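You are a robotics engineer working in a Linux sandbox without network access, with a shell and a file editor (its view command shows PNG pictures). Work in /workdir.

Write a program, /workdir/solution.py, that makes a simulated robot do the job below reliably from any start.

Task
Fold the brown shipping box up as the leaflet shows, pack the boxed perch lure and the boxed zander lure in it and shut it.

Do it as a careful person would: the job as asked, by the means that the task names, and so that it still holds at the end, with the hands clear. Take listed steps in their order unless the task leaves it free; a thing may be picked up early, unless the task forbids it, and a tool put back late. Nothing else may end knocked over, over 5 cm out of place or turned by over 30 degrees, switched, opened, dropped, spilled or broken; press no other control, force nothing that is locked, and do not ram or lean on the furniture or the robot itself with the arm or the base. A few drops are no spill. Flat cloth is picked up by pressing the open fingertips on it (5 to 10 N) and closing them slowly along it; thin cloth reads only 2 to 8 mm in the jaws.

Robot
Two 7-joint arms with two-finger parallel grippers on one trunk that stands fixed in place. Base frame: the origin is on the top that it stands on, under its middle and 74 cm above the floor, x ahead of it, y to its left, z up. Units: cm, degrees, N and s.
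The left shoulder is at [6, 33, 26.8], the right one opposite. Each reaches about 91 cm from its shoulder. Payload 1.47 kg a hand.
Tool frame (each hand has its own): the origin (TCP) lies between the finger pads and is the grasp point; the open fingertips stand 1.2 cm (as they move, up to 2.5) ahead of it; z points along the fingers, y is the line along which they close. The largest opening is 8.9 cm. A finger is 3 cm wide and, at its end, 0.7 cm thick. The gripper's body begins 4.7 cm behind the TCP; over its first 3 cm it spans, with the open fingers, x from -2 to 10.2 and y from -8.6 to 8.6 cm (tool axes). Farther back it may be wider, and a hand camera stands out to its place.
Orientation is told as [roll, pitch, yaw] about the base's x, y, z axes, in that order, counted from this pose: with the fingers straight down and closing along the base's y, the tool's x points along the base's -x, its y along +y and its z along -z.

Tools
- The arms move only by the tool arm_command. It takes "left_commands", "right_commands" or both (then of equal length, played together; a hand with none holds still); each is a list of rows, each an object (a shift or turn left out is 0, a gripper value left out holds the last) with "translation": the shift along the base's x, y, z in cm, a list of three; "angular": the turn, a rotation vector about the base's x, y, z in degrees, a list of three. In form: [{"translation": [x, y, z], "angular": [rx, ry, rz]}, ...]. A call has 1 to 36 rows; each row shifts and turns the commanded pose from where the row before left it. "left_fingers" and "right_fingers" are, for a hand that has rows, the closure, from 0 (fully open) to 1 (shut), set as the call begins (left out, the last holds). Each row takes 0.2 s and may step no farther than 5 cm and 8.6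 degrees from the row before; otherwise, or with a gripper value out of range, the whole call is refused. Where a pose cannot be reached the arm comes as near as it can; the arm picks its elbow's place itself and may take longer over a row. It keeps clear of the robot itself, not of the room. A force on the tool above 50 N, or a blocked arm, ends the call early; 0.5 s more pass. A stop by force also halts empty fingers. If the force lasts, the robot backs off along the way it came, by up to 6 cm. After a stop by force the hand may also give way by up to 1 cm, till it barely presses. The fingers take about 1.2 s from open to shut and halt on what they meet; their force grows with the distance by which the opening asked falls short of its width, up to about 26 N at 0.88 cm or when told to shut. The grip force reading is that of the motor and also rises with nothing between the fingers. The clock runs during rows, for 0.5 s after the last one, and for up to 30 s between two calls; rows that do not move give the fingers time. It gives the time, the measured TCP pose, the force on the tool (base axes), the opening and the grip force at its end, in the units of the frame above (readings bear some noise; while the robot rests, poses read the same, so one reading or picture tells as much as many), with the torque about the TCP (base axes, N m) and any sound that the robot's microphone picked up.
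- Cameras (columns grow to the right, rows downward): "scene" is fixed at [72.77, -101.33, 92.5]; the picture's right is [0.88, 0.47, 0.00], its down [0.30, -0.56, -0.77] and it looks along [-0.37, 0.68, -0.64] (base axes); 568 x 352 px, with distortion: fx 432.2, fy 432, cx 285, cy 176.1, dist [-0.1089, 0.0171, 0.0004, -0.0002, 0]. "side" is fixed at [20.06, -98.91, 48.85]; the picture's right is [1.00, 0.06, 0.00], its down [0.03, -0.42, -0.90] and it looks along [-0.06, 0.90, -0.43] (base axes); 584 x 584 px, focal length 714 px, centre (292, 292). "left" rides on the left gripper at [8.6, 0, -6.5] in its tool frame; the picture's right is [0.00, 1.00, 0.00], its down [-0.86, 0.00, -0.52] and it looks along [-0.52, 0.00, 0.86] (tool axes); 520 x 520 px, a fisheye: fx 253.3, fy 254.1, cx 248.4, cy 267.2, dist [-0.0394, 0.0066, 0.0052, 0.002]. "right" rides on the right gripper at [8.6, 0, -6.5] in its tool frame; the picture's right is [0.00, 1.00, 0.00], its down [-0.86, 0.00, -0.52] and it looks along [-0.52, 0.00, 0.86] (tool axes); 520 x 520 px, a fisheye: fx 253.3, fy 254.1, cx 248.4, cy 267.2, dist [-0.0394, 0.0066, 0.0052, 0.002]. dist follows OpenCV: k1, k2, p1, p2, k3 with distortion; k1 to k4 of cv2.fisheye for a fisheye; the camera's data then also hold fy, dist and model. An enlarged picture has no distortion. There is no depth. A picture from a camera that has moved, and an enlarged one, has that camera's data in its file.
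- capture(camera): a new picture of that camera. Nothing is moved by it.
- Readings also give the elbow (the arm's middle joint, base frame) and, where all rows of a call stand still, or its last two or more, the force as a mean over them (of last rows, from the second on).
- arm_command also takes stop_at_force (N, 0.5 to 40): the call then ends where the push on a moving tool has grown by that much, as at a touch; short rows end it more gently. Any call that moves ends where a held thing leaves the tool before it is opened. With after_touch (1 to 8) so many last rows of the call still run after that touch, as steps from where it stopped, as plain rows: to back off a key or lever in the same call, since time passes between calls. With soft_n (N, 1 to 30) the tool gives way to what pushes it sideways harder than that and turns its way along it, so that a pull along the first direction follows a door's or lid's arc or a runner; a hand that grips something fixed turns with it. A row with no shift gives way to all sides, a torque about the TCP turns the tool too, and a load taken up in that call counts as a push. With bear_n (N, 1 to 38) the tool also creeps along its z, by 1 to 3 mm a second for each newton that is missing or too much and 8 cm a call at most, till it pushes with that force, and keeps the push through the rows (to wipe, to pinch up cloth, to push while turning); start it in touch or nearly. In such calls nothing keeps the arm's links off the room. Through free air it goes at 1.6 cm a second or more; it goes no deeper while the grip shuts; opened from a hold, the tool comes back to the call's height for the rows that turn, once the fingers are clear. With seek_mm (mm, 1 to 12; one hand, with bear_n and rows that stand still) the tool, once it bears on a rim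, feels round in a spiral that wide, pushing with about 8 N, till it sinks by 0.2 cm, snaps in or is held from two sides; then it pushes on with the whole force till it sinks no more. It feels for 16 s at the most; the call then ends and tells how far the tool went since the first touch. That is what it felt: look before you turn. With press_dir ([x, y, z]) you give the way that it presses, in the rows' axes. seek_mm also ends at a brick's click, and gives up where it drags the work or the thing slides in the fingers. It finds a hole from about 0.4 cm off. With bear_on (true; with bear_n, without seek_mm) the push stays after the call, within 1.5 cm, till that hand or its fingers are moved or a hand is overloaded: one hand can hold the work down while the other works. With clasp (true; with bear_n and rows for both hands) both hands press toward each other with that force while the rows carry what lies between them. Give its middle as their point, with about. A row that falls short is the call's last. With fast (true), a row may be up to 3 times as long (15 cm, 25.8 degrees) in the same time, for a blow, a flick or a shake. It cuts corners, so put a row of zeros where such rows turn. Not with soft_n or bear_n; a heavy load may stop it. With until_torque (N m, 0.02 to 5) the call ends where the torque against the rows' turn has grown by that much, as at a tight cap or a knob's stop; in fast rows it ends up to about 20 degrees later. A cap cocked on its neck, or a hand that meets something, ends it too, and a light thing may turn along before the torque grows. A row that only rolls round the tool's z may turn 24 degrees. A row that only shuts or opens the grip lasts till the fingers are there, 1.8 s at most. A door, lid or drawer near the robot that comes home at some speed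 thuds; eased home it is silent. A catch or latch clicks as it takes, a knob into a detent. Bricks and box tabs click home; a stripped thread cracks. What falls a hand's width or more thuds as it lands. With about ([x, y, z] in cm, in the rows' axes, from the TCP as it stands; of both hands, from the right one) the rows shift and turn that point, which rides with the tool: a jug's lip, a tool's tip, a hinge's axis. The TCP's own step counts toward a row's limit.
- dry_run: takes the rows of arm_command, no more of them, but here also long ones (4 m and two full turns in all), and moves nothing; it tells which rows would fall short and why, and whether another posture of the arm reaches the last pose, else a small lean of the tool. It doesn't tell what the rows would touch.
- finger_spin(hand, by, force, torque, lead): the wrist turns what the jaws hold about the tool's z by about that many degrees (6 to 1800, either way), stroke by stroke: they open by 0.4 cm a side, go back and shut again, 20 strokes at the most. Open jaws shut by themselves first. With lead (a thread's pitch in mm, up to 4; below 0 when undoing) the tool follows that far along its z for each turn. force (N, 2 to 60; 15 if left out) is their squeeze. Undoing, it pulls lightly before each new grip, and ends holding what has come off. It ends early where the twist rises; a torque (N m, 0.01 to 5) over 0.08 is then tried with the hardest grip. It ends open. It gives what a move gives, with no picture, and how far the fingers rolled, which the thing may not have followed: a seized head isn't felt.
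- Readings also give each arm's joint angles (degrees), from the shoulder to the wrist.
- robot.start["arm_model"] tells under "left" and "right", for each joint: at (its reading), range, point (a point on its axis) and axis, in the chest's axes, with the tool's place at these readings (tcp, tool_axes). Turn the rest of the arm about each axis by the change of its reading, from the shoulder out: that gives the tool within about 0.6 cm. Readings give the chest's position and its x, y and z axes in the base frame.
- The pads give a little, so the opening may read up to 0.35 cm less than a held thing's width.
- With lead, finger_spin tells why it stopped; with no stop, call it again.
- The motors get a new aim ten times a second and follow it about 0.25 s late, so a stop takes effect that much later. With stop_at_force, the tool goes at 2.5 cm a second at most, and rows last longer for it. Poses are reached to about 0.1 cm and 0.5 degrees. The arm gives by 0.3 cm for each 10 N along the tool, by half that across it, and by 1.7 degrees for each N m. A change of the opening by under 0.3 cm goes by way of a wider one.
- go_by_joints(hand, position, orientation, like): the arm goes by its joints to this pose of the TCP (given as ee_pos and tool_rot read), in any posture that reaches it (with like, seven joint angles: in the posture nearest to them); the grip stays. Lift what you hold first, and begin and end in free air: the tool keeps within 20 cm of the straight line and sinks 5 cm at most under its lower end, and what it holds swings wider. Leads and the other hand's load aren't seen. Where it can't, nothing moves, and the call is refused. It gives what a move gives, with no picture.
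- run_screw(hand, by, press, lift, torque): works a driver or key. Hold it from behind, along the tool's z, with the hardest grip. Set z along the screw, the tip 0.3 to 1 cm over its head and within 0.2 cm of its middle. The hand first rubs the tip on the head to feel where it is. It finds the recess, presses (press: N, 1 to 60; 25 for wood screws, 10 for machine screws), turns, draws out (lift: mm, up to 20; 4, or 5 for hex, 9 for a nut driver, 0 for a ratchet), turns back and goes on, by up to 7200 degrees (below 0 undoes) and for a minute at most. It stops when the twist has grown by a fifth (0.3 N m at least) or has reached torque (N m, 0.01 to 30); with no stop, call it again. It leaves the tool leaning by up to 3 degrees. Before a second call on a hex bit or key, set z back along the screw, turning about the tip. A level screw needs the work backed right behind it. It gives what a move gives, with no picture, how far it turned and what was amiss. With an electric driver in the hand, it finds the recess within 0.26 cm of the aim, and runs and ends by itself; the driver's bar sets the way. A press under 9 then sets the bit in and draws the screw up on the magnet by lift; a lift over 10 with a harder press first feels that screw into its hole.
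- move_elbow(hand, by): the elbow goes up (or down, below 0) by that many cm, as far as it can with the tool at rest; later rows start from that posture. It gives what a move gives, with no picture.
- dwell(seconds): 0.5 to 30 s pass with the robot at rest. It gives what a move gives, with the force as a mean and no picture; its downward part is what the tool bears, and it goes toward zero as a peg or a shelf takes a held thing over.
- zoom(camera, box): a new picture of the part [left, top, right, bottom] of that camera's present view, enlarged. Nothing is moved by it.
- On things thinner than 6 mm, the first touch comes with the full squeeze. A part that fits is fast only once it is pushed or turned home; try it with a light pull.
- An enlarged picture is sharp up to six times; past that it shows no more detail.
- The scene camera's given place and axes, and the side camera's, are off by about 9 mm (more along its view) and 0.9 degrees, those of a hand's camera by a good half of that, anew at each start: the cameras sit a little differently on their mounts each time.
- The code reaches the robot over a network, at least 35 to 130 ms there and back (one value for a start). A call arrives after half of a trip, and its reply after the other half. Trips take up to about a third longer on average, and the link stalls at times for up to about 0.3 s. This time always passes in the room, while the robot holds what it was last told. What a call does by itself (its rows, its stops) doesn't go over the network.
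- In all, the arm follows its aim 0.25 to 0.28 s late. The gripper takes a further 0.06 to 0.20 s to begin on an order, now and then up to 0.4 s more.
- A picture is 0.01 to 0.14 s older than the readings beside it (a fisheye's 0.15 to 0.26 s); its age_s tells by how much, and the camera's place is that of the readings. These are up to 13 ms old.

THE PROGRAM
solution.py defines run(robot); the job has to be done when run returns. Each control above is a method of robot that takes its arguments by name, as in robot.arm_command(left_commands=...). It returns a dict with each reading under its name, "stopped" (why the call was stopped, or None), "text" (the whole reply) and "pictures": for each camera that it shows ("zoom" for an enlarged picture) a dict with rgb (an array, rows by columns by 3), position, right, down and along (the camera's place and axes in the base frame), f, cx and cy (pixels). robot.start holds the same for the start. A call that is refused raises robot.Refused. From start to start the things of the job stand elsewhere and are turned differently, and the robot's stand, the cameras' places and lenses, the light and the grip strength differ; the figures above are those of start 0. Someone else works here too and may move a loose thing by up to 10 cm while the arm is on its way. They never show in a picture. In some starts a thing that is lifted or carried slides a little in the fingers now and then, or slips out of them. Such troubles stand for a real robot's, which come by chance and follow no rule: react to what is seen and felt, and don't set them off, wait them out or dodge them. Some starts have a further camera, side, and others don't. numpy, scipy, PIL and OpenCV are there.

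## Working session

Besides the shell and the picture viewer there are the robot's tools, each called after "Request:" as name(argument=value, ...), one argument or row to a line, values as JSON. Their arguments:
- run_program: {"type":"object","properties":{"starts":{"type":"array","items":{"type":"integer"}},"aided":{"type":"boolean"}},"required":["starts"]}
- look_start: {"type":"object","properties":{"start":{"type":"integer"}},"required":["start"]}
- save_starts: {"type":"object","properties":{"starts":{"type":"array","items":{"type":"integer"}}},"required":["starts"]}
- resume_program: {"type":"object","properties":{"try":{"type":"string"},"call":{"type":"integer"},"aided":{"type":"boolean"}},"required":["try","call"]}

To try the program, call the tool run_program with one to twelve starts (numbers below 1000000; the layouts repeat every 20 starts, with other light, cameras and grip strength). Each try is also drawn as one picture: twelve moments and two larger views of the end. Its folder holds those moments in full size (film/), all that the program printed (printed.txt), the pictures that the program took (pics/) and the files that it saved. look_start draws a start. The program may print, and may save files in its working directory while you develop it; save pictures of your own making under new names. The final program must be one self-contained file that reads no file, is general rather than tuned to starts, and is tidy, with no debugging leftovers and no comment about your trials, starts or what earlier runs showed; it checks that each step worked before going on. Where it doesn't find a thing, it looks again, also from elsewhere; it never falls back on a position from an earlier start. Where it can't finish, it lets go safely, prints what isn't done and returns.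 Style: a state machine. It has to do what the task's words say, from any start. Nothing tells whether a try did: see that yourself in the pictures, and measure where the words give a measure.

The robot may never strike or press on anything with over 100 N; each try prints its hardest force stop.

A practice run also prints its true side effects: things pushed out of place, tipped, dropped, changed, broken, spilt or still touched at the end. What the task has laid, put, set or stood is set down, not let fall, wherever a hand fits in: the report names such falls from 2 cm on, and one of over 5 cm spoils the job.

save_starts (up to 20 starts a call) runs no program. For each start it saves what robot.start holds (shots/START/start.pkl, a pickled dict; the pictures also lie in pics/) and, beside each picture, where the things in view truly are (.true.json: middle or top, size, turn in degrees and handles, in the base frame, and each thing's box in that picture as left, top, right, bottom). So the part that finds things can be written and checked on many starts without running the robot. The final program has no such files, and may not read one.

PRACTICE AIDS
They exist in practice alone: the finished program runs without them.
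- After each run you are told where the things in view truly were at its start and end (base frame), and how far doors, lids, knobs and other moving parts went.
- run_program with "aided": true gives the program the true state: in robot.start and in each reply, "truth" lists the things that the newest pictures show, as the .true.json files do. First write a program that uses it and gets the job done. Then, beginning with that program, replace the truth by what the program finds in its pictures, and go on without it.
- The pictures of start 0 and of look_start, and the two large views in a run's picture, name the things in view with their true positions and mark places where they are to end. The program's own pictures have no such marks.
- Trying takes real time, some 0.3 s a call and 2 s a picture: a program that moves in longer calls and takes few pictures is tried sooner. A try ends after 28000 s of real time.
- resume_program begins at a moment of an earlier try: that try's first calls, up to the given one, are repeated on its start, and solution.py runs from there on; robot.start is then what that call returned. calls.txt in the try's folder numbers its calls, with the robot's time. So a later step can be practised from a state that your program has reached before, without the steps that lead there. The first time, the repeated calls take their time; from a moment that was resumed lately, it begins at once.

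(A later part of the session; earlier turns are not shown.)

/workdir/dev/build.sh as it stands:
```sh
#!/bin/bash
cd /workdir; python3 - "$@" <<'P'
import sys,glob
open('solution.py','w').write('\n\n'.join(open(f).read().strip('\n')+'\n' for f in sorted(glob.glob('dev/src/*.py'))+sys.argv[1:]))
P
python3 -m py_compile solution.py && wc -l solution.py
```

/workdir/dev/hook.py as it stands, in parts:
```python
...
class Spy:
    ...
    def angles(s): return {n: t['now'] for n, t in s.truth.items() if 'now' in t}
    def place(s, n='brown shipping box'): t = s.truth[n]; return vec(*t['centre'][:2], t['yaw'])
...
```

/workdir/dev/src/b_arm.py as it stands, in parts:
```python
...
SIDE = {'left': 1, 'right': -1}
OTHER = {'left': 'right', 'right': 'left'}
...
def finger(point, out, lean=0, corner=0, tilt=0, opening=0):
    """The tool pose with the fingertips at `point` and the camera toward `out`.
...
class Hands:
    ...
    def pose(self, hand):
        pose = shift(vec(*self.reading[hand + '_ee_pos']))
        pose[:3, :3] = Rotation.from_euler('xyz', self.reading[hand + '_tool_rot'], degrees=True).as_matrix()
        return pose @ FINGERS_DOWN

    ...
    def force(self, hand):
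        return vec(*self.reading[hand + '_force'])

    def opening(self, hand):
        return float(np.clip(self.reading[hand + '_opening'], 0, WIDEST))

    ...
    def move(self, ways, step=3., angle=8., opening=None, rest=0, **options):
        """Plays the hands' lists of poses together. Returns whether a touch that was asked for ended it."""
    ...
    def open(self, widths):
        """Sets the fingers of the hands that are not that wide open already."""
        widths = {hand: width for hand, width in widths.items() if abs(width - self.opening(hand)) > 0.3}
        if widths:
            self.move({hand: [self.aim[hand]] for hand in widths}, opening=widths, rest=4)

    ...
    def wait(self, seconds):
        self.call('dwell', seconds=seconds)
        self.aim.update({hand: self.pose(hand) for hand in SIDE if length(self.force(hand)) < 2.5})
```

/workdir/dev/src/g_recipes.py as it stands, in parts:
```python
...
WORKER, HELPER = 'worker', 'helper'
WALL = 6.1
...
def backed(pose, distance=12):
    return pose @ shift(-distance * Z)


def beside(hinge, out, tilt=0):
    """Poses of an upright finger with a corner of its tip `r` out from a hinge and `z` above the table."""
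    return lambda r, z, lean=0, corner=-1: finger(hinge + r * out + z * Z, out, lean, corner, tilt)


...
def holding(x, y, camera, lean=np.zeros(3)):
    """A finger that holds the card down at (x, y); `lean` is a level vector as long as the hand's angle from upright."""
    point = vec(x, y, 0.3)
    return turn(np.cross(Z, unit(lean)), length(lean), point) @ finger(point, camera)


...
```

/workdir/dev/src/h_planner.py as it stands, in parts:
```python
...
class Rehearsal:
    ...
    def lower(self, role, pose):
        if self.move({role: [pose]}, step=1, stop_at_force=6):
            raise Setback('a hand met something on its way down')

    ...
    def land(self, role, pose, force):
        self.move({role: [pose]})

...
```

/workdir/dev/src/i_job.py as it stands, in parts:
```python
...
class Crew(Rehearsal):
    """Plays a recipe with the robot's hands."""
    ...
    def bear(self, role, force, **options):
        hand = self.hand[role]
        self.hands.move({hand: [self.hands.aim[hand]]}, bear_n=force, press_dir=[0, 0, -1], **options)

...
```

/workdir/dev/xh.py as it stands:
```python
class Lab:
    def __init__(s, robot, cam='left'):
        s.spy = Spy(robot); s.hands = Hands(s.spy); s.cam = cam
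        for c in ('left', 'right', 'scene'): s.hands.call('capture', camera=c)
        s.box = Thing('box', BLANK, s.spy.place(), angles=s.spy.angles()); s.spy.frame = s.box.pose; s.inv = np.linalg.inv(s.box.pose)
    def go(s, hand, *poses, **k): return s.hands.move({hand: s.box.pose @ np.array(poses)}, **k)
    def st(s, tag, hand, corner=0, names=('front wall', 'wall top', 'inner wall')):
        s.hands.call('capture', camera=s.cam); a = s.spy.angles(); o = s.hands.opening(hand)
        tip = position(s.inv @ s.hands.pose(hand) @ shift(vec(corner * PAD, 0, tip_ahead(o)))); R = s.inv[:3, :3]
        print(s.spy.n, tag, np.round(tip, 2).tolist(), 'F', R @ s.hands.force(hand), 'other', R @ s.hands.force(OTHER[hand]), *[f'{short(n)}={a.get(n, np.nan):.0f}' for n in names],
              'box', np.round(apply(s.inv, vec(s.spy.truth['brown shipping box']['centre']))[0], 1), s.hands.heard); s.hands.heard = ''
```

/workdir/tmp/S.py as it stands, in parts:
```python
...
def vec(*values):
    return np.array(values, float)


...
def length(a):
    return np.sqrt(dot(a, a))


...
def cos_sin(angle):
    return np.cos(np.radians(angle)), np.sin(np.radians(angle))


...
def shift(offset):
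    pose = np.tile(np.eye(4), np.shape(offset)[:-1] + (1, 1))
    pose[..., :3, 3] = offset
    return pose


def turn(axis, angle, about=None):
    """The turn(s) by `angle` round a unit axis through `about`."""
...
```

Request:
resume_program(
  try="071_start1000",
  call=268,
  aided=true,
)

```text
start 1000: the program ran to its end; ended at 588 s after 39 calls; force stops 0; side effects: lure box is still touched; picture: runs/075_start1000/film.png
truly, at the start (base frame, cm): brown shipping box middle [17.8, -16.6, 0.2], turned 180.0 degrees; boxed perch lure middle [24.7, 21.2, 1.9], turned 1.0 degrees; brown shipping box inside top [17.8, -16.7, 0.3], turned 180.0 degrees; boxed zander lure middle [24.5, 29.8, 1.9], turned 1.0 degrees; brown shipping box left side middle [30.2, -16.6, 0.2], turned to -0.0 degrees (shut 90.0, open 0.0); brown shipping box left front ear middle [30.3, -7.3, 0.2], turned to -0.0 degrees (shut 90.0, open 0.0); order board middle [24.6, 29.0, 0.6], turned 1.0 degrees; brown shipping box left back ear middle [30.2, -25.9, 0.2], turned to 0.0 degrees (shut 90.0, open 0.0); boxed roach lure middle [24.4, 38.4, 1.9], turned 1.0 degrees; brown shipping box front wall middle [17.8, -6.8, 0.2], turned to -0.0 degrees (shut 90.0, open 0.0); brown shipping box left lid wing middle [28.9, -35.8, 0.2], turned to 0.0 degrees (shut 90.0, open 0.0); brown shipping box wall top middle [17.8, -3.5, 0.2], turned to 0.0 degrees (shut 90.0, open 0.0); brown shipping box inner wall middle [17.8, -0.1, 0.2], turned to 0.0 degrees (shut 90.0, open 0.0); brown shipping box back wall middle [17.8, -26.3, 0.2], turned to -0.0 degrees (shut 90.0, open 0.0); brown shipping box lid middle [17.7, -35.5, 0.2], turned to -0.0 degrees (shut 90.0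, open 0.0)
truly, at the end (base frame, cm): brown shipping box middle [33.2, -24.4, 0.1], turned 10.0 degrees; boxed perch lure middle [24.7, 21.2, 1.9], turned 1.0 degrees; brown shipping box inside top [33.2, -24.2, 0.3], turned 10.0 degrees; boxed zander lure middle [24.5, 29.8, 1.9], turned 1.0 degrees; brown shipping box back wall middle [31.6, -14.8, 0.2], turned to 0.3 degrees (shut 90.0, open 0.0); brown shipping box left back ear middle [25.5, -19.2, 3.4], turned to 87.8 degrees (shut 90.0, open 0.0); brown shipping box right back ear middle [38.7, -16.8, 3.4], turned to 85.9 degrees (shut 90.0, open 0.0); brown shipping box inner wall middle [34.6, -32.5, 7.8], turned to 27.8 degrees (shut 90.0, open 0.0); brown shipping box left side middle [23.7, -26.0, 3.2], turned to 85.3 degrees (shut 90.0, open 0.0); brown shipping box wall top middle [35.0, -34.6, 5.3], turned to 54.3 degrees (shut 90.0, open 0.0); brown shipping box right side middle [42.7, -22.8, 3.2], turned to 86.2 degrees (shut 90.0, open 0.0); brown shipping box left front ear middle [27.7, -31.9, 3.4], turned to 86.6 degrees (shut 90.0, open 0.0); brown shipping box front wall middle [34.7, -32.9, 2.5], turned to 51.2 degrees (shut 90.0, open 0.0); brown shipping box right front ear middle [40.9, -29.6, 3.4], turned to 87.6 degrees (shut 90.0, open 0.0); brown shipping box lid middle [30.1, -5.7, 0.2], turned to -0.3 degrees (shut 90.0, open 0.0); brown shipping box left lid wing middle [19.0, -7.3, 0.2], turned to 0.3 degrees (shut 90.0, open 0.0)
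truly, parts that move: brown shipping box left side turns from 90 (shut) to 0 (open) degrees: -0 at the start, -0 to 147.1 on the way, 85.3 at the end; brown shipping box left front ear turns from 90 (shut) to 0 (open) degrees: -0 at the start, -27.9 to 150.1 on the way, 86.6 at the end; brown shipping box left back ear turns from 90 (shut) to 0 (open) degrees: 0 at the start, -27.9 to 153.1 on the way, 87.8 at the end; brown shipping box front wall turns from 90 (shut) to 0 (open) degrees: -0 at the start, -0 to 90.7 on the way, 51.2 at the end; brown shipping box left lid wing turns from 90 (shut) to 0 (open) degrees: 0 at the start, 0 to 0.3 on the way, 0.3 at the end; brown shipping box wall top turns from 90 (shut) to 0 (open) degrees: 0 at the start, -0.1 to 94.7 on the way, 54.3 at the end; brown shipping box inner wall turns from 90 (shut) to 0 (open) degrees: 0 at the start, 0 to 51.3 on the way, 27.8 at the end; brown shipping box back wall turns from 90 (shut) to 0 (open) degrees: -0 at the start, -0.9 to 0.3 on the way, 0.3 at the end
4 start o0.01 [0.65, -22.03, 10.02] F [-0.   0.5  0.6] other [-3.6  9.8 33.2] fw=0 wt=0 iw=0 box [0.  0.  0.1] 
12 lifted o0.01 [1.0, -15.31, 10.09] F [ 2.5 -3.5  1.8] other [-2.7  8.1 31.2] fw=42 wt=16 iw=12 box [ 0.1 -0.1  0.1] 
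14 upright o0.01 [0.92, -8.31, 10.04] F [ 0.3 -1.2  2.6] other [-3.7  7.3 31.7] fw=59 wt=56 iw=11 box [ 0.1 -0.1  0.1] 
16 roll 7.5 o0.01 [0.88, -7.07, 10.39] F [ 0.8 -0.7  1.4] other [-2.8  7.4 32. ] fw=70 wt=50 iw=9 box [ 0.1 -0.1  0.1] 
18 roll 22.5 o0.01 [0.89, -5.99, 10.29] F [ 0.3 -1.8  2. ] other [-2.8  6.7 32.5] fw=77 wt=49 iw=8 box [ 0.1 -0.1  0.1] 
20 roll 37.5 o0.01 [0.9, -4.97, 9.83] F [1.1 0.1 2.1] other [-4.3  6.8 32.6] fw=82 wt=51 iw=8 box [ 0.1 -0.1  0.1] 
22 roll 52.5 o0.01 [0.86, -3.89, 9.2] F [ 1.1 -0.9  3. ] other [-3.   7.1 32.3] fw=89 wt=50 iw=9 box [ 0.1 -0.1  0.1] 
24 roll 67.5 o0.01 [0.9, -2.68, 8.09] F [ 0.6 -1.1  1.9] other [-3.8  7.  32.1] fw=91 wt=58 iw=11 box [ 0.1 -0.1  0.1] 
26 roll 82.5 o0.01 [0.91, -2.13, 7.61] F [-0.5 -3.6  4.5] other [-3.7  8.7 32.5] fw=91 wt=68 iw=14 box [ 0.1 -0.1  0.1] 
28 roll 97.5 o0.01 [0.98, -1.57, 7.04] F [ 0.2 -3.2  6.8] other [-3.6  6.  32. ] fw=91 wt=74 iw=20 box [ 0.1 -0.1  0.1] 
30 roll 112.5 o0.01 [0.94, -1.01, 5.9] F [1.2 0.1 5.1] other [-3.4  7.3 33.4] fw=91 wt=71 iw=39 box [ 0.1 -0.1  0.1] 
32 roll 127.5 o0.01 [0.86, -0.85, 4.45] F [ 0.6 -0.2  3.8] other [-2.7  7.7 33.7] fw=90 wt=75 iw=50 box [ 0.1 -0.1  0.1] 
34 roll 150.0 o0.01 [0.89, -1.53, 2.2] F [-0.1  1.8  0.9] other [-3.1  7.7 33.4] fw=89 wt=94 iw=51 box [ 0.1 -0.1  0.1] 
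36 wait o0.01 [0.9, -1.57, 2.19] F [-0.1  2.5  0.7] other [-3.   5.2 32.7] fw=89 wt=95 iw=51 box [ 0.1 -0.2  0.1] 
39 free o0.01 [0.89, -5.62, 13.05] F [0.7 1.3 0.1] other [-2.7  5.8 32.9] fw=51 wt=54 iw=28 box [ 0.1 -0.2  0.1]
```

```bash
cd /workdir; ls runs | tail -4; cat runs/075_start1000/printed.txt; tail -5 solution.py; diff -rq dev/src tmp/bak/src070 | head
```

```text
072_start1000
073_start1000
074_start1000
075_start1000
4 start o0.01 [0.65, -22.03, 10.02] F [-0.   0.5  0.6] other [-3.6  9.8 33.2] fw=0 wt=0 iw=0 box [0.  0.  0.1] 
12 lifted o0.01 [1.0, -15.31, 10.09] F [ 2.5 -3.5  1.8] other [-2.7  8.1 31.2] fw=42 wt=16 iw=12 box [ 0.1 -0.1  0.1] 
14 upright o0.01 [0.92, -8.31, 10.04] F [ 0.3 -1.2  2.6] other [-3.7  7.3 31.7] fw=59 wt=56 iw=11 box [ 0.1 -0.1  0.1] 
16 roll 7.5 o0.01 [0.88, -7.07, 10.39] F [ 0.8 -0.7  1.4] other [-2.8  7.4 32. ] fw=70 wt=50 iw=9 box [ 0.1 -0.1  0.1] 
18 roll 22.5 o0.01 [0.89, -5.99, 10.29] F [ 0.3 -1.8  2. ] other [-2.8  6.7 32.5] fw=77 wt=49 iw=8 box [ 0.1 -0.1  0.1] 
20 roll 37.5 o0.01 [0.9, -4.97, 9.83] F [1.1 0.1 2.1] other [-4.3  6.8 32.6] fw=82 wt=51 iw=8 box [ 0.1 -0.1  0.1] 
22 roll 52.5 o0.01 [0.86, -3.89, 9.2] F [ 1.1 -0.9  3. ] other [-3.   7.1 32.3] fw=89 wt=50 iw=9 box [ 0.1 -0.1  0.1] 
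24 roll 67.5 o0.01 [0.9, -2.68, 8.09] F [ 0.6 -1.1  1.9] other [-3.8  7.  32.1] fw=91 wt=58 iw=11 box [ 0.1 -0.1  0.1] 
26 roll 82.5 o0.01 [0.91, -2.13, 7.61] F [-0.5 -3.6  4.5] other [-3.7  8.7 32.5] fw=91 wt=68 iw=14 box [ 0.1 -0.1  0.1] 
28 roll 97.5 o0.01 [0.98, -1.57, 7.04] F [ 0.2 -3.2  6.8] other [-3.6  6.  32. ] fw=91 wt=74 iw=20 box [ 0.1 -0.1  0.1] 
30 roll 112.5 o0.01 [0.94, -1.01, 5.9] F [1.2 0.1 5.1] other [-3.4  7.3 33.4] fw=91 wt=71 iw=39 box [ 0.1 -0.1  0.1] 
32 roll 127.5 o0.01 [0.86, -0.85, 4.45] F [ 0.6 -0.2  3.8] other [-2.7  7.7 33.7] fw=90 wt=75 iw=50 box [ 0.1 -0.1  0.1] 
34 roll 150.0 o0.01 [0.89, -1.53, 2.2] F [-0.1  1.8  0.9] other [-3.1  7.7 33.4] fw=89 wt=94 iw=51 box [ 0.1 -0.1  0.1] 
36 wait o0.01 [0.9, -1.57, 2.19] F [-0.1  2.5  0.7] other [-3.   5.2 32.7] fw=89 wt=95 iw=51 box [ 0.1 -0.2  0.1] 
39 free o0.01 [0.89, -5.62, 13.05] F [0.7 1.3 0.1] other [-2.7  5.8 32.9] fw=51 wt=54 iw=28 box [ 0.1 -0.2  0.1] 
    L.go(w, at(8)); st('up')
    L.go(w, at(7), opening={w: 0}, rest=3); st('shut')
    if H.opening(w) > 0.5: return
    L.go(w, at(5.8), step=0.15, rest=3); st('press')
    L.go(w, at(13)); st('end')
```

```bash
cd /workdir; cat > dev/x7.py <<'E'
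def run(robot):
    L = Lab(robot); H = L.hands; w = max(SIDE, key=H.opening); h = OTHER[w]; L.cam = h
    P = L.inv @ H.pose(w); way = np.sign(P[0, 0]); u = 2.5 * np.sign(P[0, 3]); H.shut[w] = False
    def st(tag): L.st(f'{tag} o{H.opening(w):.2f}', w)
    at = beside(vec(1, -6.65, 0), -Y)
    L.go(w, shift(vec(0, -4, 2)) @ P, opening={w: 0}); L.go(w, at(7, 12), at(7, 5.2), step=2)
    L.go(w, at(0.3, 5.5), at(0.1, 6.4), at(-0.3, 6.9), at(-1.4, 6.9), step=0.4); st('over')
    for z in (5.9, 5.6, 5.35, 5.15):
        L.go(w, at(-1.7, z), step=0.15, rest=3); st(f'iron {z}')
        if length(H.force(w)) > 38: break
    H.wait(4); st('wait')
    L.go(w, at(-1.7, 7), at(0, 13), step=1); H.wait(3); st('free')
    def astride(r, z, lean):
        tip = vec(u, -6.65 - r, z); return turn(X, lean, tip) @ finger(tip + 2.25 * Y, way * X, opening=4.5)
    def at(z): return finger(vec(u, -6.3, z), way * X)
    r = 2 + WALL * cos_sin(L.spy.angles()['front wall'])[0]
    L.go(w, astride(r + 2, 14, 20), astride(r, 11, 42), opening={w: 4.5})
    L.go(w, astride(r, 4.3, 42), step=1, stop_at_force=6)
    L.go(w, astride(0.3, 4.3, 42), astride(0.3, 3.6, 28), astride(0.3, 1.5, 0), step=0.4, angle=3)
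    L.go(w, at(0.7), step=0.3, rest=2); st('low')
    L.go(w, at(0.7), opening={w: 0}, rest=4); st('pinch')
    for _ in range(8):
        if H.opening(w) > 1.3: H.wait(1.5); st('wait')
    H.move({h: [H.aim[h]]}, bear_n=5, press_dir=[0, 0, -1], rest=4)
    hover = backed(L.inv @ H.aim[h], 0.7); L.go(h, hover); st('let up')
    L.go(w, at(0), step=0.15, rest=2); st('load')
    L.go(w, at(0), opening={w: 3}, rest=4); st('open')
    L.go(w, at(8)); st('up')
    L.go(w, at(7), opening={w: 0}, rest=3); st('shut')
    if H.opening(w) > 0.5: return
    L.go(w, at(5.8), step=0.15, rest=3); st('press')
    L.go(w, at(13)); st('end')
E
dev/build.sh dev/hook.py dev/xh.py dev/x7.py
```

```text
2355 solution.py
```

Request:
resume_program(
  try="071_start1000",
  call=299,
  aided=true,
)

```text
start 1000: the program ran to its end; ended at 663 s after 38 calls; force stops 0; side effects: lure box is still touched; lure box front is still touched; lure box inner is still touched; picture: runs/076_start1000/film.png
truly, at the start (base frame, cm): brown shipping box middle [17.8, -16.6, 0.2], turned 180.0 degrees; boxed perch lure middle [24.7, 21.2, 1.9], turned 1.0 degrees; brown shipping box inside top [17.8, -16.7, 0.3], turned 180.0 degrees; boxed zander lure middle [24.5, 29.8, 1.9], turned 1.0 degrees; brown shipping box left side middle [30.2, -16.6, 0.2], turned to -0.0 degrees (shut 90.0, open 0.0); brown shipping box left front ear middle [30.3, -7.3, 0.2], turned to -0.0 degrees (shut 90.0, open 0.0); order board middle [24.6, 29.0, 0.6], turned 1.0 degrees; brown shipping box left back ear middle [30.2, -25.9, 0.2], turned to 0.0 degrees (shut 90.0, open 0.0); boxed roach lure middle [24.4, 38.4, 1.9], turned 1.0 degrees; brown shipping box front wall middle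 [17.8, -6.8, 0.2], turned to -0.0 degrees (shut 90.0, open 0.0); brown shipping box left lid wing middle [28.9, -35.8, 0.2], turned to 0.0 degrees (shut 90.0, open 0.0); brown shipping box wall top middle [17.8, -3.5, 0.2], turned to 0.0 degrees (shut 90.0, open 0.0); brown shipping box inner wall middle [17.8, -0.1, 0.2], turned to 0.0 degrees (shut 90.0, open 0.0); brown shipping box back wall middle [17.8, -26.3, 0.2], turned to -0.0 degrees (shut 90.0, open 0.0); brown shipping box lid middle [17.7, -35.5, 0.2], turned to -0.0 degrees (shut 90.0, open 0.0)
truly, at the end (base frame, cm): brown shipping box middle [33.2, -25.0, 1.2], turned 10.0 degrees; boxed perch lure middle [24.7, 21.2, 1.9], turned 1.0 degrees; brown shipping box inside top [33.2, -24.8, 1.3], turned 10.0 degrees; boxed zander lure middle [24.5, 29.8, 1.9], turned 1.0 degrees; brown shipping box wall top middle [34.2, -30.5, 8.2], turned to 49.3 degrees (shut 90.0, open 0.0); brown shipping box back wall middle [31.6, -15.5, 0.3], turned to 4.3 degrees (shut 90.0, open 0.0); brown shipping box inner wall middle [34.2, -30.2, 5.4], turned to 123.6 degrees (shut 90.0, open 0.0); brown shipping box front wall middle [34.3, -31.1, 5.0], turned to 90.4 degrees (shut 90.0, open 0.0); brown shipping box left back ear middle [25.7, -19.5, 3.5], turned to 87.2 degrees (shut 90.0, open 0.0); brown shipping box right front ear middle [40.7, -29.7, 5.0], turned to 90.0 degrees (shut 90.0, open 0.0); brown shipping box right back ear middle [38.5, -17.1, 3.5], turned to 85.1 degrees (shut 90.0, open 0.0); brown shipping box left front ear middle [27.9, -32.0, 5.0], turned to 90.0 degrees (shut 90.0, open 0.0); brown shipping box right side middle [42.5, -23.0, 4.2], turned to 89.2 degrees (shut 90.0, open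 0.0); brown shipping box left side middle [23.9, -26.3, 4.2], turned to 89.1 degrees (shut 90.0, open 0.0); brown shipping box lid middle [30.0, -6.4, 0.2], turned to 2.4 degrees (shut 90.0, open 0.0); brown shipping box left lid wing middle [18.9, -8.1, 0.2], turned to 0.4 degrees (shut 90.0, open 0.0)
truly, parts that move: brown shipping box left side turns from 90 (shut) to 0 (open) degrees: -0 at the start, -0 to 89.1 on the way, 89.1 at the end; brown shipping box left front ear turns from 90 (shut) to 0 (open) degrees: -0 at the start, -0 to 95.2 on the way, 90 at the end; brown shipping box left back ear turns from 90 (shut) to 0 (open) degrees: 0 at the start, 0 to 87.7 on the way, 87.2 at the end; brown shipping box front wall turns from 90 (shut) to 0 (open) degrees: -0 at the start, -0 to 90.6 on the way, 90.4 at the end; brown shipping box left lid wing turns from 90 (shut) to 0 (open) degrees: 0 at the start, 0 to 0.4 on the way, 0.4 at the end; brown shipping box wall top turns from 90 (shut) to 0 (open) degrees: 0 at the start, 0 to 74.1 on the way, 49.3 at the end; brown shipping box inner wall turns from 90 (shut) to 0 (open) degrees: 0 at the start, 0 to 123.6 on the way, 123.6 at the end; brown shipping box back wall turns from 90 (shut) to 0 (open) degrees: -0 at the start, -0 to 8.8 on the way, 4.3 at the end
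7 over o0.00 [1.03, -6.78, 6.97] F [ 0.  -1.1  1.8] other [-2.8  4.2 22.2] fw=90 wt=42 iw=43 box [-0.  -0.1  0.1] 
9 iron 5.9 o0.00 [1.05, -6.49, 6.64] F [-7.2 -1.  16.9] other [-2.8  4.3 20.7] fw=91 wt=61 iw=45 box [-0.  -0.1  0.1] 
11 iron 5.6 o0.00 [1.07, -6.46, 6.59] F [-7.7 -2.  21.6] other [-1.2  4.  22.1] fw=91 wt=65 iw=45 box [-0.  -0.1  0.1] 
13 iron 5.35 o0.00 [1.08, -6.43, 6.57] F [-9.4 -1.9 28.6] other [-1.3  3.2 22.5] fw=91 wt=67 iw=43 box [-0.  -0.1  0.1] 
15 iron 5.15 o0.00 [1.11, -6.43, 6.53] F [-13.8   0.7  34.1] other [-1.9  4.4 20.6] fw=90 wt=69 iw=42 box [ 0.1 -0.1  0.1] 
17 wait o0.00 [1.18, -6.47, 6.5] F [-11.5  -0.9  33.9] other [-0.   3.8 20.2] fw=90 wt=74 iw=40 box [ 0.1 -0.1  0.1] 
20 free o0.00 [0.97, -8.16, 13.07] F [-0.5  0.2 -0.5] other [-0.9  2.5 20.7] fw=52 wt=42 iw=42 box [ 0.1 -0.1  0.1] 
25 low o4.51 [2.47, -6.23, 0.65] F [ 0.5  4.  -1.9] other [-0.7  1.7 20.2] fw=89 wt=64 iw=94 box [ 0.1 -0.2  0.2] 
27 pinch o0.94 [2.52, -6.57, 0.53] F [ 0.7 -5.8  0.8] other [-1.1  2.  21.9] fw=90 wt=68 iw=112 box [ 0.1 -0.2  0.3] 
30 let up o0.94 [2.62, -6.36, 0.67] F [ 0.3 -0.5 -0.6] other [ 0.5  0.1 -0.4] fw=90 wt=69 iw=111 box [ 0.1 -0.   0.4] 
32 load o0.94 [2.65, -6.37, 0.3] F [-4.5  1.7 10.9] other [0.7 0.3 0.2] fw=90 wt=69 iw=111 box [ 0.2 -0.   0.2] 
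34 open o3.05 [2.67, -6.36, 0.34] F [1.7 0.2 1.1] other [0.4 0.3 0.2] fw=89 wt=62 iw=98 box [ 0.2 -1.   0.2] 
36 up o3.13 [2.49, -6.34, 7.97] F [-0.  -0.8 -0.3] other [-0.2  0.7  0.3] fw=83 wt=46 iw=76 box [ 0.1 -1.5  1.8] 
38 shut o0.99 [2.43, -6.33, 6.86] F [ 1.1  0.5 -0.3] other [ 0.9 -0.4  0.8] fw=90 wt=49 iw=124 box [-0.1 -0.7  1.2]
```

```bash
cd /workdir; python3 - <<'E'
s=open('dev/x7.py').read()
i=s.index("    for z in (5.9, 5.6"); j=s.index("    def astride")
s=s[:i]+"""    L.go(w, at(-3, 6.75), at(-4.2, 6.55), step=0.4); st('in')
    for z in (6.1, 5.7, 5.3, 4.9, 4.5):
        L.go(w, at(-4.6, z), step=0.15, rest=2); st(f'lever {z}')
        if length(H.force(w)) > 36: break
    H.wait(4); st('wait')
    L.go(w, at(-4.6, 7), at(-1, 13), step=1); H.wait(3); st('free')
"""+s[j:]
s=s.replace("""    L.go(w, at(8)); st('up')
    L.go(w, at(7), opening={w: 0}, rest=3); st('shut')
""","""    L.go(w, at(8)); st('up')
    L.go(w, at(12)); st('up')
    L.go(w, at(12), opening={w: 0}, rest=3); L.go(w, at(7)); st('shut')
""")
open('dev/x7.py','w').write(s)
E
dev/build.sh dev/hook.py dev/xh.py dev/x7.py
```

```text
2357 solution.py
```

Request:
resume_program(
  try="071_start1000",
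  call=299,
  aided=true,
)

```text
start 1000: the program ran to its end; ended at 674 s after 49 calls; force stops 0; side effects: none; picture: runs/077_start1000/film.png
truly, at the start (base frame, cm): brown shipping box middle [17.8, -16.6, 0.2], turned 180.0 degrees; boxed perch lure middle [24.7, 21.2, 1.9], turned 1.0 degrees; brown shipping box inside top [17.8, -16.7, 0.3], turned 180.0 degrees; boxed zander lure middle [24.5, 29.8, 1.9], turned 1.0 degrees; brown shipping box left side middle [30.2, -16.6, 0.2], turned to -0.0 degrees (shut 90.0, open 0.0); brown shipping box left front ear middle [30.3, -7.3, 0.2], turned to -0.0 degrees (shut 90.0, open 0.0); order board middle [24.6, 29.0, 0.6], turned 1.0 degrees; brown shipping box left back ear middle [30.2, -25.9, 0.2], turned to 0.0 degrees (shut 90.0, open 0.0); boxed roach lure middle [24.4, 38.4, 1.9], turned 1.0 degrees; brown shipping box front wall middle [17.8, -6.8, 0.2], turned to -0.0 degrees (shut 90.0, open 0.0); brown shipping box left lid wing middle [28.9, -35.8, 0.2], turned to 0.0 degrees (shut 90.0, open 0.0); brown shipping box wall top middle [17.8, -3.5, 0.2], turned to 0.0 degrees (shut 90.0, open 0.0); brown shipping box inner wall middle [17.8, -0.1, 0.2], turned to 0.0 degrees (shut 90.0, open 0.0); brown shipping box back wall middle [17.8, -26.3, 0.2], turned to -0.0 degrees (shut 90.0, open 0.0); brown shipping box lid middle [17.7, -35.5, 0.2], turned to -0.0 degrees (shut 90.0, open 0.0)
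truly, at the end (base frame, cm): brown shipping box middle [33.6, -26.2, 0.2], turned 9.0 degrees; boxed perch lure middle [24.7, 21.2, 1.9], turned 1.0 degrees; brown shipping box inside top [33.6, -26.0, 0.3], turned 9.0 degrees; boxed zander lure middle [24.5, 29.8, 1.9], turned 1.0 degrees; brown shipping box back wall middle [32.2, -16.6, 0.2], turned to 0.0 degrees (shut 90.0, open 0.0); brown shipping box left back ear middle [26.0, -20.8, 3.4], turned to 87.4 degrees (shut 90.0, open 0.0); brown shipping box right back ear middle [39.2, -18.7, 3.4], turned to 85.2 degrees (shut 90.0, open 0.0); brown shipping box inner wall middle [34.8, -34.0, 6.8], turned to 67.3 degrees (shut 90.0, open 0.0); brown shipping box lid middle [30.8, -7.5, 0.2], turned to -0.0 degrees (shut 90.0, open 0.0); brown shipping box left side middle [24.1, -27.6, 3.2], turned to 85.3 degrees (shut 90.0, open 0.0); brown shipping box wall top middle [35.2, -36.7, 5.2], turned to 38.2 degrees (shut 90.0, open 0.0); brown shipping box right front ear middle [41.2, -31.6, 3.4], turned to 87.8 degrees (shut 90.0, open 0.0); brown shipping box right side middle [43.1, -24.8, 3.2], turned to 86.2 degrees (shut 90.0, open 0.0); brown shipping box front wall middle [34.9, -34.7, 2.5], turned to 49.6 degrees (shut 90.0, open 0.0); brown shipping box left lid wing middle [19.7, -8.8, 0.2], turned to 0.3 degrees (shut 90.0, open 0.0); brown shipping box left front ear middle [27.9, -33.6, 3.4], turned to 86.7 degrees (shut 90.0, open 0.0)
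truly, parts that move: brown shipping box left side turns from 90 (shut) to 0 (open) degrees: -0 at the start, -0 to 90.2 on the way, 85.3 at the end; brown shipping box left front ear turns from 90 (shut) to 0 (open) degrees: -0 at the start, -0 to 94.2 on the way, 86.7 at the end; brown shipping box left back ear turns from 90 (shut) to 0 (open) degrees: 0 at the start, 0 to 87.7 on the way, 87.4 at the end; brown shipping box front wall turns from 90 (shut) to 0 (open) degrees: -0 at the start, -0 to 90.5 on the way, 49.6 at the end; brown shipping box left lid wing turns from 90 (shut) to 0 (open) degrees: 0 at the start, 0 to 0.3 on the way, 0.3 at the end; brown shipping box wall top turns from 90 (shut) to 0 (open) degrees: 0 at the start, 0 to 65 on the way, 38.2 at the end; brown shipping box inner wall turns from 90 (shut) to 0 (open) degrees: 0 at the start, 0 to 115.7 on the way, 67.3 at the end; brown shipping box back wall turns from 90 (shut) to 0 (open) degrees: -0 at the start, -0 to 9.1 on the way, 0 at the end
7 over o0.00 [1.06, -6.72, 7.03] F [-0.3 -0.9 -0.1] other [-1.9  5.8 22.7] fw=89 wt=42 iw=43 box [-0.  -0.1  0.1] 
9 in o0.00 [1.09, -3.92, 6.73] F [-0.2 -1.1  3.6] other [-2.9  4.2 20.9] fw=90 wt=50 iw=46 box [-0.  -0.1  0.1] 
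11 lever 6.1 o0.00 [1.09, -3.48, 6.28] F [-0.2 -0.8  3.5] other [-0.8  3.9 21. ] fw=90 wt=57 iw=55 box [-0.  -0.1  0.1] 
13 lever 5.7 o0.00 [1.13, -3.44, 6.06] F [0.2 0.4 6.5] other [-2.1  4.  20.8] fw=90 wt=59 iw=61 box [-0.  -0.1  0.1] 
15 lever 5.3 o0.00 [1.17, -3.4, 5.63] F [-0.5  1.7  4.7] other [-2.2  4.6 20.7] fw=87 wt=61 iw=69 box [-0.  -0.1  0.1] 
17 lever 4.9 o0.00 [1.2, -3.4, 5.26] F [-1.   2.   6.7] other [-2.3  5.1 21.7] fw=88 wt=63 iw=74 box [-0.  -0.1  0.1] 
19 lever 4.5 o0.00 [1.2, -3.35, 4.92] F [1.4 3.5 6.8] other [-0.6  3.9 21.4] fw=88 wt=64 iw=79 box [-0.  -0.1  0.1] 
21 wait o0.00 [1.16, -3.36, 4.8] F [2.2 2.7 3.7] other [-1.6  3.1 21. ] fw=88 wt=65 iw=79 box [-0.  -0.1  0.1] 
24 free o0.00 [1.11, -7.06, 13.07] F [ 0.2 -0.   0.7] other [-1.3  3.2 20.5] fw=52 wt=38 iw=46 box [-0.  -0.1  0.1] 
29 low o4.50 [2.32, -6.21, 0.68] F [ 2.2  3.1 -1.7] other [-1.4  1.9 21.4] fw=89 wt=59 iw=98 box [-0.  -0.2  0.2] 
31 pinch o0.99 [2.36, -6.6, 0.5] F [-1.1 -5.  -0.8] other [-0.3  1.2 19.9] fw=90 wt=64 iw=116 box [-0.  -0.2  0.2] 
34 let up o0.99 [2.46, -6.41, 0.6] F [-0.2  0.5 -0.6] other [0.2 0.1 0.4] fw=90 wt=64 iw=115 box [ 0.1 -0.   0.4] 
36 load o0.93 [2.53, -6.39, 0.32] F [-2.5  0.7 10.8] other [0.3 1.3 0.1] fw=90 wt=65 iw=115 box [ 0.1 -0.   0.2] 
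38 open o3.07 [2.54, -6.38, 0.35] F [-0.2  0.3 -0.3] other [-0.5 -0.3  0.1] fw=89 wt=58 iw=102 box [ 0.1 -0.9  0.2] 
40 up o3.05 [2.45, -6.36, 7.92] F [ 0.7 -0.8  0.1] other [-0.1  0.2  1.9] fw=83 wt=42 iw=82 box [-0.1 -1.5  1.8] 
42 up o3.03 [2.36, -6.37, 11.9] F [-0.3  0.6  0. ] other [-0.4  0.4 -0.6] fw=52 wt=38 iw=67 box [ 0.  -1.6  0.2] 
45 shut o0.02 [2.44, -6.27, 7.12] F [0.2 0.9 3.7] other [-0.3 -0.8  0.6] fw=49 wt=41 iw=75 box [ 0.  -1.7  0.2] 
47 press o0.02 [2.73, -6.21, 6.48] F [-4.2  3.4 15.5] other [-0.3 -0.4  0.8] fw=50 wt=38 iw=82 box [ 0.3 -2.   0.2] 
49 end o0.02 [2.36, -6.36, 12.99] F [ 0.7  0.5 -0.2] other [ 0.4 -0.1  0. ] fw=50 wt=38 iw=67 box [ 0.1 -1.9  0.2]
```

```bash
cd /workdir; cat > dev/x7.py <<'E'
def run(robot):
    L = Lab(robot); H = L.hands; w = max(SIDE, key=H.opening); h = OTHER[w]; L.cam = h
    P = L.inv @ H.pose(w); way = np.sign(P[0, 0]); u = 2.5 * np.sign(P[0, 3]); H.shut[w] = False
    def st(tag): L.st(f'{tag} o{H.opening(w):.2f}', w, names=('front wall', 'wall top', 'inner wall', 'left front ear', 'right front ear', 'left side', 'right side'))
    class J: hands = H
    class Pl: hands = (w, h)
    crew = Crew(J, Pl, L.box)
    def astride(r, z, lean):
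        tip = vec(u, -6.65 - r, z); return turn(X, lean, tip) @ finger(tip + 2.25 * Y, way * X, opening=4.5)
    def at(z): return finger(vec(u, -6.3, z), way * X)
    def on_top(z): return finger(vec(u - 7.5 * way, -6.3, z), -way * X, 20, corner=1)
    holder = holding(-u / 2.5, 4.6, -u / 2.5 * X, 22 * Y)
    for second in (0, 1):
        r = 2 + WALL * cos_sin(L.spy.angles()['front wall'])[0]
        if second:
            L.box.place = L.spy.place(); L.inv = np.linalg.inv(L.box.pose)
            L.go(h, backed(holder)); L.go(w, astride(r, 11, 42), opening={w: 4.5}); crew.lower(HELPER, backed(holder, 0.9)); crew.land(HELPER, holder, 22)
        L.go(w, astride(r, 4.3, 42), step=1, stop_at_force=6)
        L.go(w, astride(0.3, 4.3, 42), astride(0.3, 3.6, 28), astride(0.3, 1.5, 0), step=0.4, angle=3)
        L.go(w, at(0.7), step=0.3, rest=2); st('low')
        L.go(w, at(0.7), opening={w: 0}, rest=4); st('pinch')
        crew.bear(HELPER, 5, rest=4)
        if second:
            L.go(h, backed(holder)); L.go(h, on_top(11)); L.go(h, on_top(7.2), step=1); st('above')
            L.go(w, at(0.7), opening={w: 1.3}, rest=3); st('ease')
            for z in (6.4, 6.1, 5.8, 5.5):
                L.go(h, on_top(z), step=0.15, rest=2); st(f'press {z}')
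            L.go(w, at(0.7), opening={w: 3}, rest=4); st('open')
            L.go(w, at(12)); st('up'); L.go(h, on_top(12)); st('end')
            return
        L.go(h, backed(holder, 0.7))
        L.go(w, at(0), step=0.15, rest=2); st('load')
        L.go(w, at(0), opening={w: 3}, rest=4)
        L.go(w, at(12)); st('up')
E
dev/build.sh dev/hook.py dev/xh.py dev/x7.py; sed -n 108,215p dev/src/h_planner.py
```

```text
2357 solution.py

    def plans(self, recipe, thing, workers=tuple(SIDE), needed=0., loaded=None):
        """All plans for a recipe with the thing where it lies; `loaded` gives a lure carrier's postures before or after."""
        rehearsal = rehearse(recipe, thing)
        ways = (thing.pose @ rehearsal.moments).swapaxes(0, 1)
        for worker in workers if self.support(thing.pose, rehearsal.spots) >= needed else ():
            hands = (worker, OTHER[worker])
            second = self.tracks(hands[1], ways[1] if len(ways) > 1 else None, False, needed)
            first = self.tracks(worker, ways[0], thing.shape is CARD, needed, loaded and loaded[worker]) if second else []
            for (joints, balls, merit), (others, other_balls, other_merit) in itertools.product(first, second):
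                room = mutual_room(balls, other_balls, len(ways) > 1).min()
                if room > needed:
                    poses = (ways[0, 0], ways[1, 0] if len(ways) > 1 else tool_pose(hands[1], others))
                    score = np.interp(room, (0, 3, 12), (0, 3, 3 + 0.6 * (len(ways) == 1))) + merit + other_merit
                    yield Plan(recipe, hands, (joints, others), poses, rehearsal.openings, ways, score)

    def cast(self, recipes, *terms, **named_terms):
        """The best plan for any of the recipes, or None; the first recipe with a good one is taken."""
        plans = []
        for recipe in recipes:
            plans += self.plans(recipe, *terms, **named_terms)
            if any(plan.score > (5 if len(plan.ways) > 1 else 7.5) for plan in plans):
                break
        return max(plans, key=lambda plan: plan.score, default=None)

    def plan(self, step, box, needed=0.):
        return self.cast(step.recipes, box, step.hands, needed) if self.suits(step, box, box.place) else None

    def straight_pick(self, step, lure, box):
        """A plan to pick a lure up such that the hand can go on to set it into the box."""
        loaded = {hand: [plan.joints[0] for recipe in step.recipes for plan in self.plans(recipe, box, [hand], 0.4)]
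                  for hand in SIDE}
        return self.cast(either_way(pick_case, grip=GRIPS[0]), lure, [hand for hand in SIDE if loaded[hand]], 0.8, loaded)

    def awkward_pick(self, step, lure, box):
        """A plan to pick a lure up by any grip and a spot to set it down on, from where it can go straight into the box."""
        handy = (spot for spot in self.free_spots(lure, box)[:200] if self.straight_pick(step, spot, box))
        spots = list(itertools.islice(handy, 25))
        for needed, grip, hand in itertools.product((0.8, 0), GRIPS, SIDE):
            picks = either_way(pick_case, grip=grip)
            for spot in spots if self.cast(picks, lure, [hand], needed) else ():
                puts = [plan.joints[0] for recipe in either_way(put_case, grip=grip)
                        for plan in self.plans(recipe, spot, [hand], needed + 0.2)]
                plan = puts and self.cast(picks, lure, [hand], needed, {hand: puts})
                if plan:
                    return plan, spot
        return None, None

    def free_spots(self, lure, box):
        """The lure at places on the bare table, first those that have room round them and are near the box."""
        places = block(range(14, 50, 4), range(-48, 49, 4), range(0, 180, 45))
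        outline = apply(placed(places), block((-8, -4, 0, 4, 8), (-7, 0, 7), [0]))
        others = [signed_distance(box.footprint()), self.room.low, self.room.tall - 4, self.room.walls, self.posts - 2,
                  3 - self.room.off_table]
        room = on_map(np.min(others, 0), outline).min(1)
        cost = length((places - box.place)[:, :2]) + length((places - lure.place)[:, :2]) / 2 - 4 * np.minimum(room, 4)
        return [replace(lure, place=places[n], level=0) for n in np.argsort(cost) if room[n] > 0.5]

    def tracks(self, hand, way, picking, needed, loaded=None):
        """The first postures from which a hand gets through a way (or stands by), each with its balls along it and a merit."""
        joints = self.parking(hand) if way is None else postures(hand, way[0])
        shunned = np.reshape([posture for arm, posture in self.shunned if arm == hand], (-1, 7))
        joints = joints[(self.arm_room(hand, joints)[0] > needed) & (length(joints[:, None] - shunned) > 12).all(1)]
        if loaded and len(joints):
            joints = joints[stays_level(hand, joints, loaded)]
        if not len(joints):
            return []
        joints = joints[:, None] if way is None else follow(hand, joints, way)
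        room, balls = self.arm_room(hand, joints, picking)
        room, first = np.minimum(room, steadiness(joints)).min(1), joints[:, 0]
        room = np.minimum(room, np.where(first[:, 5] > 0, 3, FLIPPED))
        merit = room - (first[:, 5] < 0) - length(first - self.hands.joints(hand)) / 200
        return list(zip(first[room > needed], balls[room > needed], merit[room > needed]))

    def sweep(self, hand, way, poses):
        """Roughly, for each style of posture and each pose of the box: the room that an arm has on a way, and its balls."""
        style, pose = np.indices((len(self.STYLES), len(poses))).reshape(2, -1)
        room, live = np.where(self.STYLES[style, 1] > 0, 3, FLIPPED), np.arange(len(pose))
        balls, before = np.zeros((len(pose), len(way), len(BALLS), 3), np.float32), np.full((len(pose), 7), np.nan)
        for n, tool in enumerate(way):
            if n and np.allclose(tool, way[n - 1]):
                balls[live, n] = balls[live, n - 1]
                continue
            joints = joints_for(hand, poses[pose[live]] @ tool, *self.STYLES[style[live]].T)
            steady = ~(np.abs(joints - before[live]) > 90).any(1)
            before[live], room[live] = joints, np.min([room[live], joint_room(joints) * steady, steadiness(joints)], 0)
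            live = live[room[live] > ENOUGH]
            own, balls[live, n] = self.arm_room(hand, before[live])
            room[live] = np.minimum(room[live], own)
            live = live[room[live] > ENOUGH]
        return room.reshape(len(self.STYLES), -1), balls.reshape(len(self.STYLES), len(poses), *balls.shape[1:])

    def estimate(self, name, recipes, box, numbers, workers=tuple(SIDE)):
        """Roughly, the room (up to 3 cm) that the best of the recipes leaves with the box at these places of the grid."""
        known = self.known.setdefault((name, *workers), np.full(len(self.places), np.nan))
        new = numbers[np.isnan(known[numbers])]
        best, poses = np.full(len(new), ENOUGH), placed(self.places[new])
        for recipe, worker in itertools.product(recipes if len(new) else [], workers):
            rehearsal = rehearse(recipe, box)
            ways = thinned(rehearsal.moments, 7, 25).swapaxes(0, 1)
            room, live, balls = self.support(poses, rehearsal.spots)[None], np.arange(len(new)), None
            for hand, way in list(zip((worker, OTHER[worker]), ways))[::-1]:
                hopeful = (room.max(0) > best[live]) & (best[live] < 2)
                room, live, others = room[:, hopeful], live[hopeful], None if balls is None else balls[:, hopeful]
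                if not len(live):
                    break
                own, balls = self.sweep(hand, way, poses[live])
                room = np.minimum(room[:, None], own)
```

Request:
resume_program(
  try="071_start1000",
  call=299,
  aided=true,
)

```text
start 1000: the program crashed; ended at 661 s after 31 calls; force stops 0; side effects: lure box is still touched; lure box front is still touched; lure box inner is still touched; picture: runs/078_start1000/film.png
truly, at the start (base frame, cm): brown shipping box middle [17.8, -16.6, 0.2], turned 180.0 degrees; boxed perch lure middle [24.7, 21.2, 1.9], turned 1.0 degrees; brown shipping box inside top [17.8, -16.7, 0.3], turned 180.0 degrees; boxed zander lure middle [24.5, 29.8, 1.9], turned 1.0 degrees; brown shipping box left side middle [30.2, -16.6, 0.2], turned to -0.0 degrees (shut 90.0, open 0.0); brown shipping box left front ear middle [30.3, -7.3, 0.2], turned to -0.0 degrees (shut 90.0, open 0.0); order board middle [24.6, 29.0, 0.6], turned 1.0 degrees; brown shipping box left back ear middle [30.2, -25.9, 0.2], turned to 0.0 degrees (shut 90.0, open 0.0); boxed roach lure middle [24.4, 38.4, 1.9], turned 1.0 degrees; brown shipping box front wall middle [17.8, -6.8, 0.2], turned to -0.0 degrees (shut 90.0, open 0.0); brown shipping box left lid wing middle [28.9, -35.8, 0.2], turned to 0.0 degrees (shut 90.0, open 0.0); brown shipping box wall top middle [17.8, -3.5, 0.2], turned to 0.0 degrees (shut 90.0, open 0.0); brown shipping box inner wall middle [17.8, -0.1, 0.2], turned to 0.0 degrees (shut 90.0, open 0.0); brown shipping box back wall middle [17.8, -26.3, 0.2], turned to -0.0 degrees (shut 90.0, open 0.0); brown shipping box lid middle [17.7, -35.5, 0.2], turned to -0.0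 degrees (shut 90.0, open 0.0)
truly, at the end (base frame, cm): brown shipping box middle [33.7, -26.1, 0.5], turned 9.0 degrees; boxed perch lure middle [24.7, 21.2, 1.9], turned 1.0 degrees; brown shipping box inside top [33.7, -26.0, 0.6], turned 9.0 degrees; boxed zander lure middle [24.5, 29.8, 1.9], turned 1.0 degrees; brown shipping box front wall middle [34.8, -32.7, 3.6], turned to 90.4 degrees (shut 90.0, open 0.0); brown shipping box inner wall middle [34.7, -32.1, 3.9], turned to 118.9 degrees (shut 90.0, open 0.0); brown shipping box right front ear middle [41.2, -31.4, 3.7], turned to 89.9 degrees (shut 90.0, open 0.0); brown shipping box wall top middle [34.7, -32.3, 6.8], turned to 60.7 degrees (shut 90.0, open 0.0); brown shipping box left front ear middle [28.2, -33.4, 3.7], turned to 89.9 degrees (shut 90.0, open 0.0); brown shipping box right side middle [43.1, -24.7, 3.6], turned to 87.9 degrees (shut 90.0, open 0.0); brown shipping box left back ear middle [26.2, -20.8, 3.6], turned to 87.4 degrees (shut 90.0, open 0.0); brown shipping box left side middle [24.3, -27.6, 3.5], turned to 87.9 degrees (shut 90.0, open 0.0); brown shipping box right back ear middle [39.2, -18.6, 3.6], turned to 85.3 degrees (shut 90.0, open 0.0); brown shipping box back wall middle [32.2, -16.5, 0.4], turned to -0.4 degrees (shut 90.0, open 0.0); brown shipping box lid middle [30.8, -7.4, 0.3], turned to -0.0 degrees (shut 90.0, open 0.0); brown shipping box left lid wing middle [19.7, -8.9, 0.3], turned to 0.3 degrees (shut 90.0, open 0.0)
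truly, parts that move: brown shipping box left side turns from 90 (shut) to 0 (open) degrees: -0 at the start, -0 to 88.8 on the way, 87.9 at the end; brown shipping box left front ear turns from 90 (shut) to 0 (open) degrees: -0 at the start, -0 to 90 on the way, 89.9 at the end; brown shipping box left back ear turns from 90 (shut) to 0 (open) degrees: 0 at the start, 0 to 87.7 on the way, 87.4 at the end; brown shipping box front wall turns from 90 (shut) to 0 (open) degrees: -0 at the start, -0 to 90.4 on the way, 90.4 at the end; brown shipping box left lid wing turns from 90 (shut) to 0 (open) degrees: 0 at the start, 0 to 0.3 on the way, 0.3 at the end; brown shipping box wall top turns from 90 (shut) to 0 (open) degrees: 0 at the start, 0 to 65 on the way, 60.7 at the end; brown shipping box inner wall turns from 90 (shut) to 0 (open) degrees: 0 at the start, 0 to 120 on the way, 118.9 at the end; brown shipping box back wall turns from 90 (shut) to 0 (open) degrees: -0 at the start, -0.4 to 1.6 on the way, -0.4 at the end
7 low o4.52 [2.43, -6.33, 0.73] F [-0.2  3.3 -1.3] other [-1.6  2.6 20.9] fw=89 wt=60 iw=100 lfe=90 rfe=90 ls=87 rs=87 box [-0.  -0.2  0.2] 
9 pinch o0.95 [2.43, -6.62, 0.53] F [ 0.1 -2.7 -0.6] other [-1.4  3.2 23.3] fw=90 wt=64 iw=115 lfe=90 rfe=90 ls=89 rs=89 box [-0.  -0.2  0.2] 
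13 load o0.89 [2.65, -6.47, 0.45] F [-2.4 -0.4 11.4] other [-0.5 -0.6 -0.3] fw=90 wt=65 iw=115 lfe=90 rfe=90 ls=89 rs=89 box [ 0.1 -0.1  0.2] 
16 up o3.01 [2.44, -6.41, 11.95] F [ 0.3  0.7 -0.2] other [-0.  -0.6  0.3] fw=52 wt=38 iw=68 lfe=87 rfe=88 ls=85 rs=86 box [ 0.  -1.7  0.2] 
26 low o4.59 [2.48, -6.33, 0.75] F [-1.   3.7 -0.8] other [-1.1  2.7 20.9] fw=89 wt=50 iw=106 lfe=90 rfe=90 ls=86 rs=86 box [ 0.1 -0.4  0.1] 
28 pinch o0.95 [2.6, -6.84, 0.62] F [ 1.5 -8.3 -0.4] other [-2.6  2.6 23.2] fw=90 wt=60 iw=120 lfe=90 rfe=90 ls=88 rs=88 box [ 0.2 -0.4  0.3] 
Traceback (most recent call last):
  File "solution.py", line 2347, in run
    L.go(h, backed(holder)); L.go(h, on_top(11)); L.go(h, on_top(7.2), step=1); st('above')
                             ~~~~^^^^^^^^^^^^^^^
  File "solution.py", line 2316, in go
    def go(s, hand, *poses, **k): return s.hands.move({hand: s.box.pose @ np.array(poses)}, **k)
                                         ~~~~~~~~~~~~^^^^^^^^^^^^^^^^^^^^^^^^^^^^^^^^^^^^^^^^^^^
  File "solution.py", line 393, in move
    raise OutOfReach(ways)
<run_path>.OutOfReach: the left arm cannot go there
```

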